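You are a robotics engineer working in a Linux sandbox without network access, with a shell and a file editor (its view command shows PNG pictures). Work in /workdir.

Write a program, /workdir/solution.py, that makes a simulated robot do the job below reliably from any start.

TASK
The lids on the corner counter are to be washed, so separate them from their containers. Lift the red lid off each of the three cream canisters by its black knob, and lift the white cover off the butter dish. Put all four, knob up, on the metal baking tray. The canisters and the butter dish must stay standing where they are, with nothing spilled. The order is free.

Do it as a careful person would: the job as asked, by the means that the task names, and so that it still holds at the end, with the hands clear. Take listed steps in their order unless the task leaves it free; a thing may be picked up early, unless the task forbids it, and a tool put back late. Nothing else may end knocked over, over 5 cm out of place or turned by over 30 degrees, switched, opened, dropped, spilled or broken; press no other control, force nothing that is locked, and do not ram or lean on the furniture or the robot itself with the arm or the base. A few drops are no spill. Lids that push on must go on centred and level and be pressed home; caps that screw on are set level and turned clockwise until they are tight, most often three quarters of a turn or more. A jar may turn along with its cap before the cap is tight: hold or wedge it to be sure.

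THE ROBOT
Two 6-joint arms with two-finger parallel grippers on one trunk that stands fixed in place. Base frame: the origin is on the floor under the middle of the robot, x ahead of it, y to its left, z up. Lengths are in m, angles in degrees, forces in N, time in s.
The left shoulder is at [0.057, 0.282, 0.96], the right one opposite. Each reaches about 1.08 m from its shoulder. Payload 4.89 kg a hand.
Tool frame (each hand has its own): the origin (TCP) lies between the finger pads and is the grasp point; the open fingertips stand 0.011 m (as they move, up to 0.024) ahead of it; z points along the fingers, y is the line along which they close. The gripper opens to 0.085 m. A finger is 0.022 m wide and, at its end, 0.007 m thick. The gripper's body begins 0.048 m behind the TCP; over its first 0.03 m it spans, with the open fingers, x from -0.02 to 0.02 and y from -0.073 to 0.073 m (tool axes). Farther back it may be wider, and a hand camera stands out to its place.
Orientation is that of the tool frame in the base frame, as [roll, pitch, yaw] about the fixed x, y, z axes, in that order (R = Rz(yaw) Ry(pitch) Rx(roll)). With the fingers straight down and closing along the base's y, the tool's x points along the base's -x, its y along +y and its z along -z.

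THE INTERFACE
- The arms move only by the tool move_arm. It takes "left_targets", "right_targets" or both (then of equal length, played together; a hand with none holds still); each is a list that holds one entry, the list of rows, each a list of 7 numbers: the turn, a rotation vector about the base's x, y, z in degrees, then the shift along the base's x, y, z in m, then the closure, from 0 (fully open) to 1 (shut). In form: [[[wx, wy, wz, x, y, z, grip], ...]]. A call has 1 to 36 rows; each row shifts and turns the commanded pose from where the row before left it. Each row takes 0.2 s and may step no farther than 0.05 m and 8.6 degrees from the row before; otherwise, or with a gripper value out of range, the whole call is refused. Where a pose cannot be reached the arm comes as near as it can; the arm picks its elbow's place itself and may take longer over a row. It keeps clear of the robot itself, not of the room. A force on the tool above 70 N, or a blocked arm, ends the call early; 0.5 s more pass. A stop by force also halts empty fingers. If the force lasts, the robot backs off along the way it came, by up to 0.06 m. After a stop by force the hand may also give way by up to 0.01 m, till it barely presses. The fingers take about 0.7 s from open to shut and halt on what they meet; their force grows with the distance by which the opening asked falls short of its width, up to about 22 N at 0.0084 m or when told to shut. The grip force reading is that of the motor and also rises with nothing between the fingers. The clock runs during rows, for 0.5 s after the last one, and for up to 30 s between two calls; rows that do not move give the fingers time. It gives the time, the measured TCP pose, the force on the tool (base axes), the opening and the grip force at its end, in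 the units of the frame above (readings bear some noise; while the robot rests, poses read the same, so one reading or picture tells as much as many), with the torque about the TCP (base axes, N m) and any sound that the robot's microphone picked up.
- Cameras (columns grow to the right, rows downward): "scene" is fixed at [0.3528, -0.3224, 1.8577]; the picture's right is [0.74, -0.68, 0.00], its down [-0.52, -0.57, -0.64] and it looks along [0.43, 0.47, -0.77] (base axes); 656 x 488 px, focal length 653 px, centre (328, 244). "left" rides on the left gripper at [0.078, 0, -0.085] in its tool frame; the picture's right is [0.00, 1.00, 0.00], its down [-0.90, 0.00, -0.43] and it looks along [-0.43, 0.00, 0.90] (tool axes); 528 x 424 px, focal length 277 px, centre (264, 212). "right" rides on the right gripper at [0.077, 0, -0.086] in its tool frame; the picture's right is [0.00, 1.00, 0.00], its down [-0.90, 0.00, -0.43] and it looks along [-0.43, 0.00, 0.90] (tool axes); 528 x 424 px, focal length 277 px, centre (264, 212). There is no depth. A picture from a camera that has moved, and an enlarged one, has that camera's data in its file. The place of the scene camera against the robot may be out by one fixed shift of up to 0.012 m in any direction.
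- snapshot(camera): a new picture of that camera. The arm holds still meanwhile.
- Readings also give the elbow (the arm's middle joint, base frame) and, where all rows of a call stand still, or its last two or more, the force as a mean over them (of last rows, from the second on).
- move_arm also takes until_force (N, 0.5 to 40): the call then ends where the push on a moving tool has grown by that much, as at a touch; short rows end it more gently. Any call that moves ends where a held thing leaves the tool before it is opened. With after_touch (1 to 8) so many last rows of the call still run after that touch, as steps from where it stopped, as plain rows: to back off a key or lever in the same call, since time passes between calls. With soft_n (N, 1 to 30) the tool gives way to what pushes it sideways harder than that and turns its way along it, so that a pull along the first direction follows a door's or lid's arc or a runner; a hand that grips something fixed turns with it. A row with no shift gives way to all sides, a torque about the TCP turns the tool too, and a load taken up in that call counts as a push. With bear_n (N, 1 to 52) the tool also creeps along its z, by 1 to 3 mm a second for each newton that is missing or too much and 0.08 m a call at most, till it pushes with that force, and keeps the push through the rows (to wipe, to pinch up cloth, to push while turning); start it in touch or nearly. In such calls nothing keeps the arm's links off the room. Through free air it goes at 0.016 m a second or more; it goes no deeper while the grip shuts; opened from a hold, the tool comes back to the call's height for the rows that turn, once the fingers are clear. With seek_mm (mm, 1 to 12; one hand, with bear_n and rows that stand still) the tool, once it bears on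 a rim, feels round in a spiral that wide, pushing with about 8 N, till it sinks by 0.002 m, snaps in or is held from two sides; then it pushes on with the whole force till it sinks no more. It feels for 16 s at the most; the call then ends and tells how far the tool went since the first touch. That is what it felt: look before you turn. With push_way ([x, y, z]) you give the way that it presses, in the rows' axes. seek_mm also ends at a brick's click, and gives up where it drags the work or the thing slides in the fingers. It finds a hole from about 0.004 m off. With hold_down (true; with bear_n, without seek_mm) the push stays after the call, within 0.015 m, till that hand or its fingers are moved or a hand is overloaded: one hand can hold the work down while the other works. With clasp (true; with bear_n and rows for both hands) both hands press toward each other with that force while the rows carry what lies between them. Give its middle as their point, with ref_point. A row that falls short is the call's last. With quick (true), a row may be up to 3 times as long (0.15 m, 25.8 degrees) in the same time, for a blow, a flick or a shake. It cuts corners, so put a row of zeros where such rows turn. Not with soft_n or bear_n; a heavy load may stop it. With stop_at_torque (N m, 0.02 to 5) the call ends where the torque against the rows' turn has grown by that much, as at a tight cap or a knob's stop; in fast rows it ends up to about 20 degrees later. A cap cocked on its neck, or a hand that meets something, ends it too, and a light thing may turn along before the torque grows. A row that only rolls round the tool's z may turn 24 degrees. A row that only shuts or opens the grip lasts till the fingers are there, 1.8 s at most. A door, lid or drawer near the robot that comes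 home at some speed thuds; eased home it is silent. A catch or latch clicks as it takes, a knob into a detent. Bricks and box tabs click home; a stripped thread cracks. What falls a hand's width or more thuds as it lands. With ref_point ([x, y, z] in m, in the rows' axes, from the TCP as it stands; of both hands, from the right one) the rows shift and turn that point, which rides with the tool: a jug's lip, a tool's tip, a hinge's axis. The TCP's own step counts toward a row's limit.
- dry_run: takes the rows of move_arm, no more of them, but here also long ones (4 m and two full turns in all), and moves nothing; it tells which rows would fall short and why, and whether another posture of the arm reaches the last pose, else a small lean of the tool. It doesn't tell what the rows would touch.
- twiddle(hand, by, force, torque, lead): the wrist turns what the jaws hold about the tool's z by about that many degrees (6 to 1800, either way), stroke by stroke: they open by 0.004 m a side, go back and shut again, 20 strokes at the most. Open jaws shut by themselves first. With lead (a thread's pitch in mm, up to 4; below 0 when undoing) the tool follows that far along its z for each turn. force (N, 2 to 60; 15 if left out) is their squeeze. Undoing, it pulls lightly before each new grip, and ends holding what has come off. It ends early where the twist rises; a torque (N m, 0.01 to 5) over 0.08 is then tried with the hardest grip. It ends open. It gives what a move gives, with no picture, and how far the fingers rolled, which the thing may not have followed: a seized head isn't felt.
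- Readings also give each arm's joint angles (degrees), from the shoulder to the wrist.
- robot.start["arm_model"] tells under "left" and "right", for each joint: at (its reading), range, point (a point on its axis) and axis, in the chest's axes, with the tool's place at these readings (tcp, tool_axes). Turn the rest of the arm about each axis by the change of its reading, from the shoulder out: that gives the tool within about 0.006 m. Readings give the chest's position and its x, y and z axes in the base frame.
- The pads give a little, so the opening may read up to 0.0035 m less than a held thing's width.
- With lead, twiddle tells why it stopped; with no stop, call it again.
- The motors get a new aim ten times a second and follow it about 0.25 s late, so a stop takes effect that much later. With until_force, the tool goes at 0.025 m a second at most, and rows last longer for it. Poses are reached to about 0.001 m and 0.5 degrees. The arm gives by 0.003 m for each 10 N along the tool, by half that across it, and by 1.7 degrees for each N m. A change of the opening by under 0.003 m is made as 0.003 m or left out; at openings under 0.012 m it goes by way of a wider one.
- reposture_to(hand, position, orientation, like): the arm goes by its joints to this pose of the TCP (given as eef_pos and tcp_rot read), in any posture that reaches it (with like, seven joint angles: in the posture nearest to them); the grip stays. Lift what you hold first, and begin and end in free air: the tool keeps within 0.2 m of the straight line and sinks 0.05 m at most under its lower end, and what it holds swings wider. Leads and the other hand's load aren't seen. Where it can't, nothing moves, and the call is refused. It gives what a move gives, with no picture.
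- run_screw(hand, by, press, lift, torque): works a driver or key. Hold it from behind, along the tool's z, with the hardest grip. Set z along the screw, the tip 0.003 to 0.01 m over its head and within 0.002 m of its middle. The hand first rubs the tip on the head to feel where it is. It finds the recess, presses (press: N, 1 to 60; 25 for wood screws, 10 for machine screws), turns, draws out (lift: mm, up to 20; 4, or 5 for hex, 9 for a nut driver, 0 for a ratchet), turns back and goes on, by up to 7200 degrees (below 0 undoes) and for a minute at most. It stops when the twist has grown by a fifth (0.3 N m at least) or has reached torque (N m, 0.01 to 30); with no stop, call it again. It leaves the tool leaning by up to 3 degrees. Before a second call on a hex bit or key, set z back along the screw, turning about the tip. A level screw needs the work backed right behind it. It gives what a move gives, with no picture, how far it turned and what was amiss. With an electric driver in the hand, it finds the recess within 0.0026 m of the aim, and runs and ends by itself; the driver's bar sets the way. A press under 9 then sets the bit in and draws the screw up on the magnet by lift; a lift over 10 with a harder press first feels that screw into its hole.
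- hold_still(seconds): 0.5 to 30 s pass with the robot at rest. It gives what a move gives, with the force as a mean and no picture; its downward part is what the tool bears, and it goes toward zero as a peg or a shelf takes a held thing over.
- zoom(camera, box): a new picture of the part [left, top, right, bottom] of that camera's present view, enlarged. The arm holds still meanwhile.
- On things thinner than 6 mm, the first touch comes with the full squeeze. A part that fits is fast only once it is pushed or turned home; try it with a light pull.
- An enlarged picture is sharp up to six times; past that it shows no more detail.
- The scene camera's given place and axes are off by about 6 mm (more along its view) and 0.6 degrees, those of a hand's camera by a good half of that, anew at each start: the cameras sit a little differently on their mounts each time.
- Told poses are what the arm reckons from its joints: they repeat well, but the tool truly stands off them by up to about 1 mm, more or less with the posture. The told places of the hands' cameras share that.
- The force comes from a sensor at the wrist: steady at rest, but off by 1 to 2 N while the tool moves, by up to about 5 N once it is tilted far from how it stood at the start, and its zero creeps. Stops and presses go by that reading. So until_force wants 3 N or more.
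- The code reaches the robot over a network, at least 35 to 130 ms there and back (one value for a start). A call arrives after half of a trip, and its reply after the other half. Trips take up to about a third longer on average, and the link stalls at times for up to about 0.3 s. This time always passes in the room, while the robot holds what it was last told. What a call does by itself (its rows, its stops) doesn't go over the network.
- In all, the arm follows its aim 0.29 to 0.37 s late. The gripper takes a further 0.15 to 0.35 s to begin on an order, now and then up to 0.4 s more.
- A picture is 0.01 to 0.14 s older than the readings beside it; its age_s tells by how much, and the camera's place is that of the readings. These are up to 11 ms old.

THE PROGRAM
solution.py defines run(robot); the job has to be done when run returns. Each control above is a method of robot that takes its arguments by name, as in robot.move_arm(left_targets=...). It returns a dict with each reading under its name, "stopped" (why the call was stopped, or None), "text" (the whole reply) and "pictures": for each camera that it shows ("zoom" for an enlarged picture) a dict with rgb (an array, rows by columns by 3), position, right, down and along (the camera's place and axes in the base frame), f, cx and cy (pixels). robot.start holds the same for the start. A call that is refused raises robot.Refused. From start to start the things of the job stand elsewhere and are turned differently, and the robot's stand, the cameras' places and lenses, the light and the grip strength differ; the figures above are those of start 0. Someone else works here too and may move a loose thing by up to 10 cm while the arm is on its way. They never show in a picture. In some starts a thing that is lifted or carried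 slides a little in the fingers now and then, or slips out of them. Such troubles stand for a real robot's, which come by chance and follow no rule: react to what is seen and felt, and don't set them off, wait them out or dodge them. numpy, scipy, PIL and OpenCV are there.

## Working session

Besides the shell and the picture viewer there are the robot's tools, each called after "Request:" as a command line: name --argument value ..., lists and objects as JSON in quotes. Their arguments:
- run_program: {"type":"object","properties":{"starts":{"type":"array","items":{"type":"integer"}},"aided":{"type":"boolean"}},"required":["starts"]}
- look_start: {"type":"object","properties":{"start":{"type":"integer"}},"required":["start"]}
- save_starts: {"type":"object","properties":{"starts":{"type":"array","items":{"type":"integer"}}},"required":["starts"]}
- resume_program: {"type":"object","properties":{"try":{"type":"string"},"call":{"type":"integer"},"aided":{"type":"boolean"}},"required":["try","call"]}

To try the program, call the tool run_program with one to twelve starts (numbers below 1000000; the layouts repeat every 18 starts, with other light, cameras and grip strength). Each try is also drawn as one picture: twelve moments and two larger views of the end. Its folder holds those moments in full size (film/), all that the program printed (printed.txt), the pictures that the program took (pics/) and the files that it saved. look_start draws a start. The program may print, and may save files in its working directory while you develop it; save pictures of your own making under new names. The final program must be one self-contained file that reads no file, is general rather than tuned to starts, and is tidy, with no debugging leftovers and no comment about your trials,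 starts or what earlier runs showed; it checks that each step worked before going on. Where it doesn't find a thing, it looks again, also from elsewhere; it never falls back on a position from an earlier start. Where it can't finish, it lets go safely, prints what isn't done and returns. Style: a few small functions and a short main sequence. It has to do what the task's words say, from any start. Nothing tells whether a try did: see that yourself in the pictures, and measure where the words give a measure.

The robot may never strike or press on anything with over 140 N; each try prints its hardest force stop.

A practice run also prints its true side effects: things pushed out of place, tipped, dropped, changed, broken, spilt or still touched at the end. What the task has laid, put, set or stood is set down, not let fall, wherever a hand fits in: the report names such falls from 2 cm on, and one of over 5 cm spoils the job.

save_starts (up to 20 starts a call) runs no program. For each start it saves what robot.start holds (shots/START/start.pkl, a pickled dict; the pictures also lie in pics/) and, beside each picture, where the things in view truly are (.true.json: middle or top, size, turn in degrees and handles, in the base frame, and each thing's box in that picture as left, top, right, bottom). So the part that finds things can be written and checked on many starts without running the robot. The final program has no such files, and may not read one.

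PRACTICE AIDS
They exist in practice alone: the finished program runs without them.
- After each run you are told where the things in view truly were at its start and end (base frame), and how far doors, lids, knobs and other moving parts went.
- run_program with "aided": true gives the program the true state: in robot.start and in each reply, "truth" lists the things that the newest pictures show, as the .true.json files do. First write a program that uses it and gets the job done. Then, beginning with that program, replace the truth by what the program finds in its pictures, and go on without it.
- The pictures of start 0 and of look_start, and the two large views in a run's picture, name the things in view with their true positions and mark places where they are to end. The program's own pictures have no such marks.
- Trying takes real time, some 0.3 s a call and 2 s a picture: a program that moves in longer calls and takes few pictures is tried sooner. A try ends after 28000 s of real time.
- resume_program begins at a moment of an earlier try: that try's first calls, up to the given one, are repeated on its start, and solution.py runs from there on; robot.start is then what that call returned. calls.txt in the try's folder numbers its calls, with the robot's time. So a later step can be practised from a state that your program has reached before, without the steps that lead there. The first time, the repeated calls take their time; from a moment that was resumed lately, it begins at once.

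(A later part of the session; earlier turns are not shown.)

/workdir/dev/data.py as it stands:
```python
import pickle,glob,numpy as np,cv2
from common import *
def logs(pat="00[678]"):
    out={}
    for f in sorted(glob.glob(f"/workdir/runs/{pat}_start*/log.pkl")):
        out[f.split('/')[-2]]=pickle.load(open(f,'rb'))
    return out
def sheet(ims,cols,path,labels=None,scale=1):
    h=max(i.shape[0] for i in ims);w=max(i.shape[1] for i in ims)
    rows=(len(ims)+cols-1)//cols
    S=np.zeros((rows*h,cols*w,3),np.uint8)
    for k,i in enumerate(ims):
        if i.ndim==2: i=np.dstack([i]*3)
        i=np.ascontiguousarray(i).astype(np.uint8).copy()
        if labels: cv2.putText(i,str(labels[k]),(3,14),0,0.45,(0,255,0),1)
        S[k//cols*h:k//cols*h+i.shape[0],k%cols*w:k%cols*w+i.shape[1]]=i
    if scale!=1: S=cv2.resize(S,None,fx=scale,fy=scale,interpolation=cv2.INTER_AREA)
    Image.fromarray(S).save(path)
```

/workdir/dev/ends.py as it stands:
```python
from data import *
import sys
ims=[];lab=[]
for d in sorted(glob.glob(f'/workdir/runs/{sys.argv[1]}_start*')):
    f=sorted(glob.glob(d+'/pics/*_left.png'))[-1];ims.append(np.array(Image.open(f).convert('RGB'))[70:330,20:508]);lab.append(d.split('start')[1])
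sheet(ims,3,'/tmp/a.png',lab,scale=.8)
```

Request:
run_program --starts '[2718,31415,16183,58005,86420,246810,500009,707107,811111,930000]'

```text
start 2718: the program ran to its end; ended at 242 s after 94 calls; force stops 0; side effects: none; picture: runs/018_start2718/film.png
truly, at the start (base frame, m): corn lid middle [0.68, 0.5, 1.056], turned 90.0 degrees; baking tray middle [0.625, 0.231, 0.919], turned -91.0 degrees; butter dish lid middle [0.941, -0.1, 0.954], turned -86.0 degrees; coffee lid middle [0.63, -0.05, 1.046], turned 90.0 degrees; popcorn lid middle [0.7, -0.18, 1.026], turned 90.0 degrees; corn canister middle [0.68, 0.5, 0.975], turned -90.0 degrees; coffee canister middle [0.63, -0.05, 0.97], turned -90.0 degrees; desk lamp middle [0.925, 0.255, 1.091], turned -90.0 degrees; left fridge door middle [0.413, -0.504, 1.27], turned to 0.0 degrees (shut 0.0, open 110.0); popcorn canister middle [0.7, -0.18, 0.96], turned -90.0 degrees; desk lamp switch middle [0.865, 0.21, 0.948], turned to -0.0 degrees (shut 0.0, open 50.0); old green bottle middle [0.901, 0.53, 0.985], turned -90.0 degrees
truly, at the end (base frame, m): corn lid middle [0.671, 0.335, 0.936], turned 90.0 degrees; baking tray middle [0.625, 0.231, 0.919], turned -91.0 degrees; butter dish lid middle [0.684, 0.155, 0.951], turned -91.0 degrees; coffee lid middle [0.575, 0.123, 0.936], turned 90.0 degrees; popcorn lid middle [0.574, 0.251, 0.936], turned 90.0 degrees; coffee canister middle [0.63, -0.05, 0.97], turned -90.0 degrees; left fridge door middle [0.413, -0.504, 1.27], turned to 0.0 degrees (shut 0.0, open 110.0); popcorn canister middle [0.7, -0.18, 0.96], turned -90.0 degrees
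truly, parts that move: left fridge door turns from 0 (shut) to 110 (open) degrees: 0 at the start, 0 to 0 on the way, 0 at the end; desk lamp switch turns from 0 (shut) to 50 (open) degrees: -0 at the start, -0 to -0 on the way, -0 at the end; corner right drawer slides from 0 (shut) to 345 (open) mm: 0 at the start, 0 to 0 on the way, 0 at the end; corner left drawer slides from 0 (shut) to 345 (open) mm: 0 at the start, 0 to 0 on the way, 0 at the end
All four lids lie on the tray, knob up.

start 31415: the program ran to its end; ended at 262 s after 94 calls; force stops 0; side effects: none; picture: runs/018_start31415/film.png
truly, at the start (base frame, m): corn lid middle [0.68, 0.45, 1.056], turned 90.0 degrees; baking tray middle [0.675, 0.17, 0.919], turned -90.0 degrees; butter dish lid middle [0.941, -0.15, 0.954], turned -86.0 degrees; coffee lid middle [0.63, -0.1, 1.046], turned 90.0 degrees; popcorn lid middle [0.7, -0.23, 1.026], turned 90.0 degrees; coffee canister middle [0.63, -0.1, 0.97], turned -90.0 degrees; left fridge door middle [0.413, -0.554, 1.27], turned to 0.0 degrees (shut 0.0, open 110.0); popcorn canister middle [0.7, -0.23, 0.96], turned -90.0 degrees
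truly, at the end (base frame, m): corn lid middle [0.721, 0.273, 0.936], turned 90.0 degrees; baking tray middle [0.675, 0.17, 0.919], turned -90.0 degrees; butter dish lid middle [0.736, 0.094, 0.951], turned -91.0 degrees; coffee lid middle [0.624, 0.061, 0.936], turned 90.0 degrees; popcorn lid middle [0.625, 0.191, 0.936], turned 90.0 degrees; coffee canister middle [0.63, -0.1, 0.97], turned -90.0 degrees; left fridge door middle [0.413, -0.554, 1.27], turned to 0.0 degrees (shut 0.0, open 110.0); popcorn canister middle [0.7, -0.23, 0.96], turned -90.0 degrees
truly, parts that move: left fridge door turns from 0 (shut) to 110 (open) degrees: 0 at the start, 0 to 0 on the way, 0 at the end; desk lamp switch turns from 0 (shut) to 50 (open) degrees: -0 at the start, -0 to -0 on the way, -0 at the end; corner right drawer slides from 0 (shut) to 345 (open) mm: 0 at the start, 0 to 0 on the way, 0 at the end; corner left drawer slides from 0 (shut) to 345 (open) mm: 0 at the start, 0 to 0 on the way, 0 at the end
All four lids lie on the tray, knob up.

start 16183: the program ran to its end; ended at 249 s after 95 calls; force stops 0; side effects: none; picture: runs/018_start16183/film.png
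truly, at the start (base frame, m): corn lid middle [0.68, 0.45, 1.056], turned 90.0 degrees; baking tray middle [0.675, 0.17, 0.919], turned -90.0 degrees; butter dish lid middle [0.941, -0.15, 0.954], turned -86.0 degrees; coffee lid middle [0.63, -0.1, 1.046], turned 90.0 degrees; popcorn lid middle [0.7, -0.23, 1.026], turned 90.0 degrees; corn canister middle [0.68, 0.45, 0.975], turned -90.0 degrees; coffee canister middle [0.63, -0.1, 0.97], turned -90.0 degrees; desk lamp middle [0.925, 0.205, 1.091], turned -90.0 degrees
truly, at the end (base frame, m): corn lid middle [0.717, 0.273, 0.936], turned 89.0 degrees; baking tray middle [0.675, 0.17, 0.919], turned -90.0 degrees; butter dish lid middle [0.734, 0.095, 0.951], turned -91.0 degrees; coffee lid middle [0.625, 0.061, 0.936], turned 91.0 degrees; popcorn lid middle [0.622, 0.19, 0.936], turned 90.0 degrees; coffee canister middle [0.63, -0.1, 0.97], turned -90.0 degrees
truly, parts that move: desk lamp switch turns from 0 (shut) to 50 (open) degrees: -0 at the start, -0 to -0 on the way, -0 at the end; corner right drawer slides from 0 (shut) to 345 (open) mm: 0 at the start, 0 to 0 on the way, 0 at the end; corner left drawer slides from 0 (shut) to 345 (open) mm: 0 at the start, 0 to 0 on the way, 0 at the end
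All four lids lie on the tray, knob up.

start 58005: the program ran to its end; ended at 253 s after 94 calls; force stops 0; side effects: none; picture: runs/018_start58005/film.png
truly, at the start (base frame, m): corn lid middle [0.68, 0.5, 1.056], turned 90.0 degrees; baking tray middle [0.675, 0.22, 0.919], turned -90.0 degrees; butter dish lid middle [0.941, -0.1, 0.954], turned -86.0 degrees; coffee lid middle [0.63, -0.05, 1.046], turned 90.0 degrees; popcorn lid middle [0.7, -0.18, 1.026], turned 90.0 degrees; coffee canister middle [0.63, -0.05, 0.97], turned -90.0 degrees; left fridge door middle [0.413, -0.504, 1.27], turned to 0.0 degrees (shut 0.0, open 110.0); popcorn canister middle [0.7, -0.18, 0.96], turned -90.0 degrees
truly, at the end (base frame, m): corn lid middle [0.718, 0.326, 0.936], turned 90.0 degrees; baking tray middle [0.675, 0.22, 0.919], turned -90.0 degrees; butter dish lid middle [0.735, 0.143, 0.951], turned -90.0 degrees; coffee lid middle [0.622, 0.109, 0.936], turned 90.0 degrees; popcorn lid middle [0.622, 0.238, 0.936], turned 90.0 degrees; coffee canister middle [0.63, -0.05, 0.97], turned -90.0 degrees; left fridge door middle [0.413, -0.504, 1.27], turned to 0.0 degrees (shut 0.0, open 110.0); popcorn canister middle [0.7, -0.18, 0.96], turned -90.0 degrees
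truly, parts that move: left fridge door turns from 0 (shut) to 110 (open) degrees: 0 at the start, 0 to 0 on the way, 0 at the end; desk lamp switch turns from 0 (shut) to 50 (open) degrees: -0 at the start, -0 to -0 on the way, -0 at the end; corner right drawer slides from 0 (shut) to 345 (open) mm: 0 at the start, 0 to 0 on the way, 0 at the end; corner left drawer slides from 0 (shut) to 345 (open) mm: 0 at the start, 0 to 0 on the way, 0 at the end
All four lids lie on the tray, knob up.

start 86420: the program ran to its end; ended at 249 s after 94 calls; force stops 0; side effects: none; picture: runs/018_start86420/film.png
truly, at the start (base frame, m): corn lid middle [0.68, 0.5, 1.056], turned 90.0 degrees; baking tray middle [0.675, 0.22, 0.919], turned -90.0 degrees; butter dish lid middle [0.941, -0.1, 0.954], turned -86.0 degrees; coffee lid middle [0.63, -0.05, 1.046], turned 90.0 degrees; popcorn lid middle [0.7, -0.18, 1.026], turned 90.0 degrees; coffee canister middle [0.63, -0.05, 0.97], turned -90.0 degrees; left fridge door middle [0.413, -0.504, 1.27], turned to 0.0 degrees (shut 0.0, open 110.0)
truly, at the end (base frame, m): corn lid middle [0.719, 0.326, 0.936], turned 90.0 degrees; baking tray middle [0.675, 0.22, 0.919], turned -90.0 degrees; butter dish lid middle [0.734, 0.142, 0.951], turned -91.0 degrees; coffee lid middle [0.624, 0.111, 0.936], turned 90.0 degrees; popcorn lid middle [0.622, 0.238, 0.936], turned 90.0 degrees; coffee canister middle [0.63, -0.05, 0.97], turned -90.0 degrees; left fridge door middle [0.413, -0.504, 1.27], turned to 0.0 degrees (shut 0.0, open 110.0)
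truly, parts that move: left fridge door turns from 0 (shut) to 110 (open) degrees: 0 at the start, 0 to 0 on the way, 0 at the end; desk lamp switch turns from 0 (shut) to 50 (open) degrees: -0 at the start, -0 to -0 on the way, -0 at the end; corner right drawer slides from 0 (shut) to 345 (open) mm: 0 at the start, 0 to 0 on the way, 0 at the end; corner left drawer slides from 0 (shut) to 345 (open) mm: 0 at the start, 0 to 0 on the way, 0 at the end
All four lids lie on the tray, knob up.

start 246810: the program ran to its end; ended at 246 s after 94 calls; force stops 0; side effects: none; picture: runs/018_start246810/film.png
truly, at the start (base frame, m): corn lid middle [0.68, 0.5, 1.056], turned 90.0 degrees; baking tray middle [0.675, 0.22, 0.919], turned -90.0 degrees; butter dish lid middle [0.941, -0.1, 0.954], turned -86.0 degrees; coffee lid middle [0.63, -0.05, 1.046], turned 90.0 degrees; popcorn lid middle [0.7, -0.18, 1.026], turned 90.0 degrees; coffee canister middle [0.63, -0.05, 0.97], turned -90.0 degrees; left fridge door middle [0.413, -0.504, 1.27], turned to 0.0 degrees (shut 0.0, open 110.0); popcorn canister middle [0.7, -0.18, 0.96], turned -90.0 degrees
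truly, at the end (base frame, m): corn lid middle [0.719, 0.325, 0.936], turned 90.0 degrees; baking tray middle [0.675, 0.22, 0.919], turned -90.0 degrees; butter dish lid middle [0.737, 0.145, 0.951], turned -90.0 degrees; coffee lid middle [0.625, 0.112, 0.936], turned 90.0 degrees; popcorn lid middle [0.625, 0.24, 0.936], turned 90.0 degrees; coffee canister middle [0.63, -0.05, 0.97], turned -90.0 degrees; left fridge door middle [0.413, -0.504, 1.27], turned to 0.0 degrees (shut 0.0, open 110.0); popcorn canister middle [0.7, -0.18, 0.96], turned -90.0 degrees
truly, parts that move: left fridge door turns from 0 (shut) to 110 (open) degrees: 0 at the start, 0 to 0 on the way, 0 at the end; desk lamp switch turns from 0 (shut) to 50 (open) degrees: -0 at the start, -0 to -0 on the way, -0 at the end; corner right drawer slides from 0 (shut) to 345 (open) mm: 0 at the start, 0 to 0 on the way, 0 at the end; corner left drawer slides from 0 (shut) to 345 (open) mm: 0 at the start, 0 to 0 on the way, 0 at the end
All four lids lie on the tray, knob up.

start 500009: the program ran to its end; ended at 361 s after 106 calls; force stops 0; side effects: corn lid was dropped, not set down; picture: runs/018_start500009/film.png
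truly, at the start (base frame, m): corn lid middle [0.68, 0.45, 1.056], turned 90.0 degrees; baking tray middle [0.675, 0.17, 0.919], turned -90.0 degrees; butter dish lid middle [0.941, -0.15, 0.954], turned -86.0 degrees; coffee lid middle [0.63, -0.1, 1.046], turned 90.0 degrees; popcorn lid middle [0.7, -0.23, 1.026], turned 90.0 degrees; coffee canister middle [0.63, -0.1, 0.97], turned -90.0 degrees; left fridge door middle [0.413, -0.554, 1.27], turned to 0.0 degrees (shut 0.0, open 110.0)
truly, at the end (base frame, m): corn lid middle [0.664, 0.268, 0.936], turned -82.0 degrees; baking tray middle [0.675, 0.17, 0.919], turned -90.0 degrees; butter dish lid middle [0.736, 0.097, 0.951], turned -92.0 degrees; coffee lid middle [0.622, 0.06, 0.936], turned 90.0 degrees; popcorn lid middle [0.623, 0.19, 0.936], turned 90.0 degrees; desk lamp middle [0.924, 0.205, 1.091], turned -90.0 degrees; desk lamp switch middle [0.865, 0.16, 0.948], turned to -0.0 degrees (shut 0.0, open 50.0); coffee canister middle [0.63, -0.1, 0.97], turned -90.0 degrees; corn canister middle [0.68, 0.45, 0.975], turned -90.0 degrees; popcorn canister middle [0.7, -0.23, 0.96], turned -90.0 degrees; left fridge door middle [0.413, -0.554, 1.27], turned to 0.0 degrees (shut 0.0, open 110.0)
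truly, parts that move: left fridge door turns from 0 (shut) to 110 (open) degrees: 0 at the start, 0 to 0 on the way, 0 at the end; desk lamp switch turns from 0 (shut) to 50 (open) degrees: -0 at the start, -0 to -0 on the way, -0 at the end; corner right drawer slides from 0 (shut) to 345 (open) mm: 0 at the start, 0 to 0 on the way, 0 at the end; corner left drawer slides from 0 (shut) to 345 (open) mm: 0 at the start, 0 to 0 on the way, 0 at the end
Looking again: the lid slipped out of the fingers
Not done: a red lid was not found knob up

start 707107: the program ran to its end; ended at 287 s after 112 calls; force stops 0; side effects: none; picture: runs/018_start707107/film.png
truly, at the start (base frame, m): corn lid middle [0.68, 0.5, 1.056], turned 90.0 degrees; baking tray middle [0.675, 0.22, 0.919], turned -90.0 degrees; butter dish lid middle [0.941, -0.1, 0.954], turned -86.0 degrees; coffee lid middle [0.63, -0.05, 1.046], turned 90.0 degrees; popcorn lid middle [0.7, -0.18, 1.026], turned 90.0 degrees; coffee canister middle [0.63, -0.05, 0.97], turned -90.0 degrees; corn canister middle [0.68, 0.5, 0.975], turned -90.0 degrees; left fridge door middle [0.413, -0.504, 1.27], turned to 0.0 degrees (shut 0.0, open 110.0); desk lamp middle [0.925, 0.255, 1.091], turned -90.0 degrees; popcorn canister middle [0.7, -0.18, 0.96], turned -90.0 degrees
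truly, at the end (base frame, m): corn lid middle [0.721, 0.325, 0.936], turned 90.0 degrees; baking tray middle [0.675, 0.22, 0.919], turned -90.0 degrees; butter dish lid middle [0.736, 0.143, 0.951], turned -91.0 degrees; coffee lid middle [0.626, 0.112, 0.936], turned 90.0 degrees; popcorn lid middle [0.625, 0.24, 0.936], turned 88.0 degrees; coffee canister middle [0.63, -0.05, 0.97], turned -90.0 degrees; left fridge door middle [0.413, -0.504, 1.27], turned to 0.0 degrees (shut 0.0, open 110.0); popcorn canister middle [0.7, -0.18, 0.96], turned -90.0 degrees
truly, parts that move: left fridge door turns from 0 (shut) to 110 (open) degrees: 0 at the start, 0 to 0 on the way, 0 at the end; desk lamp switch turns from 0 (shut) to 50 (open) degrees: -0 at the start, -0 to -0 on the way, -0 at the end; corner right drawer slides from 0 (shut) to 345 (open) mm: 0 at the start, 0 to 0 on the way, 0 at the end; corner left drawer slides from 0 (shut) to 345 (open) mm: 0 at the start, 0 to 0 on the way, 0 at the end
Looking again: the lid slipped out of the fingers
All four lids lie on the tray, knob up.

start 811111: the program ran to its end; ended at 246 s after 94 calls; force stops 0; side effects: none; picture: runs/018_start811111/film.png
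truly, at the start (base frame, m): corn lid middle [0.68, 0.5, 1.056], turned 90.0 degrees; baking tray middle [0.675, 0.22, 0.919], turned -90.0 degrees; butter dish lid middle [0.941, -0.1, 0.954], turned -86.0 degrees; coffee lid middle [0.63, -0.05, 1.046], turned 90.0 degrees; popcorn lid middle [0.7, -0.18, 1.026], turned 90.0 degrees; corn canister middle [0.68, 0.5, 0.975], turned -90.0 degrees; left fridge door middle [0.413, -0.504, 1.27], turned to 0.0 degrees (shut 0.0, open 110.0); coffee canister middle [0.63, -0.05, 0.97], turned -90.0 degrees; desk lamp middle [0.925, 0.255, 1.091], turned -90.0 degrees; popcorn canister middle [0.7, -0.18, 0.96], turned -90.0 degrees
truly, at the end (base frame, m): corn lid middle [0.721, 0.324, 0.936], turned 90.0 degrees; baking tray middle [0.675, 0.22, 0.919], turned -90.0 degrees; butter dish lid middle [0.734, 0.143, 0.951], turned -91.0 degrees; coffee lid middle [0.625, 0.111, 0.936], turned 90.0 degrees; popcorn lid middle [0.622, 0.24, 0.936], turned 92.0 degrees; left fridge door middle [0.413, -0.504, 1.27], turned to 0.0 degrees (shut 0.0, open 110.0); coffee canister middle [0.63, -0.05, 0.97], turned -90.0 degrees; popcorn canister middle [0.699, -0.181, 0.96], turned -90.0 degrees
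truly, parts that move: left fridge door turns from 0 (shut) to 110 (open) degrees: 0 at the start, 0 to 0 on the way, 0 at the end; desk lamp switch turns from 0 (shut) to 50 (open) degrees: -0 at the start, -0 to -0 on the way, -0 at the end; corner right drawer slides from 0 (shut) to 345 (open) mm: 0 at the start, 0 to 0 on the way, 0 at the end; corner left drawer slides from 0 (shut) to 345 (open) mm: 0 at the start, 0 to 0 on the way, 0 at the end
All four lids lie on the tray, knob up.

start 930000: the program ran to its end; ended at 248 s after 94 calls; force stops 0; side effects: none; picture: runs/018_start930000/film.png
truly, at the start (base frame, m): corn lid middle [0.68, 0.5, 1.056], turned 90.0 degrees; baking tray middle [0.675, 0.22, 0.919], turned -90.0 degrees; butter dish lid middle [0.941, -0.1, 0.954], turned -86.0 degrees; coffee lid middle [0.63, -0.05, 1.046], turned 90.0 degrees; popcorn lid middle [0.7, -0.18, 1.026], turned 90.0 degrees; coffee canister middle [0.63, -0.05, 0.97], turned -90.0 degrees; left fridge door middle [0.413, -0.504, 1.27], turned to 0.0 degrees (shut 0.0, open 110.0)
truly, at the end (base frame, m): corn lid middle [0.719, 0.326, 0.936], turned 90.0 degrees; baking tray middle [0.675, 0.22, 0.919], turned -90.0 degrees; butter dish lid middle [0.735, 0.144, 0.951], turned -90.0 degrees; coffee lid middle [0.626, 0.112, 0.936], turned 90.0 degrees; popcorn lid middle [0.624, 0.239, 0.936], turned 90.0 degrees; coffee canister middle [0.631, -0.05, 0.97], turned -90.0 degrees; left fridge door middle [0.413, -0.504, 1.27], turned to 0.0 degrees (shut 0.0, open 110.0)
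truly, parts that move: left fridge door turns from 0 (shut) to 110 (open) degrees: 0 at the start, 0 to 0 on the way, 0 at the end; desk lamp switch turns from 0 (shut) to 50 (open) degrees: -0 at the start, -0 to -0 on the way, -0 at the end; corner right drawer slides from 0 (shut) to 345 (open) mm: 0 at the start, 0 to 0 on the way, 0 at the end; corner left drawer slides from 0 (shut) to 345 (open) mm: 0 at the start, 0 to 0 on the way, 0 at the end
All four lids lie on the tray, knob up.
```

```bash
cd /workdir && cmp solution.py dev/final.py && echo same && cd dev && python ends.py 018; cd .. ; ls runs/018_start500009 runs/018_start500009/film; cat runs/018_start500009/printed.txt; echo ----; cat runs/018_start707107/printed.txt
```

```text
same
runs/018_start500009:
calls.txt
film
film.png
pics
printed.txt
solution.py

runs/018_start500009/film:
00_0s.png
01_20s.png
02_48s.png
03_70s.png
04_88s.png
05_114s.png
06_140s.png
07_181s.png
08_226s.png
09_270s.png
10_321s.png
11_361s.png
Looking again: the lid slipped out of the fingers
Not done: a red lid was not found knob up
----
Looking again: the lid slipped out of the fingers
All four lids lie on the tray, knob up.
```

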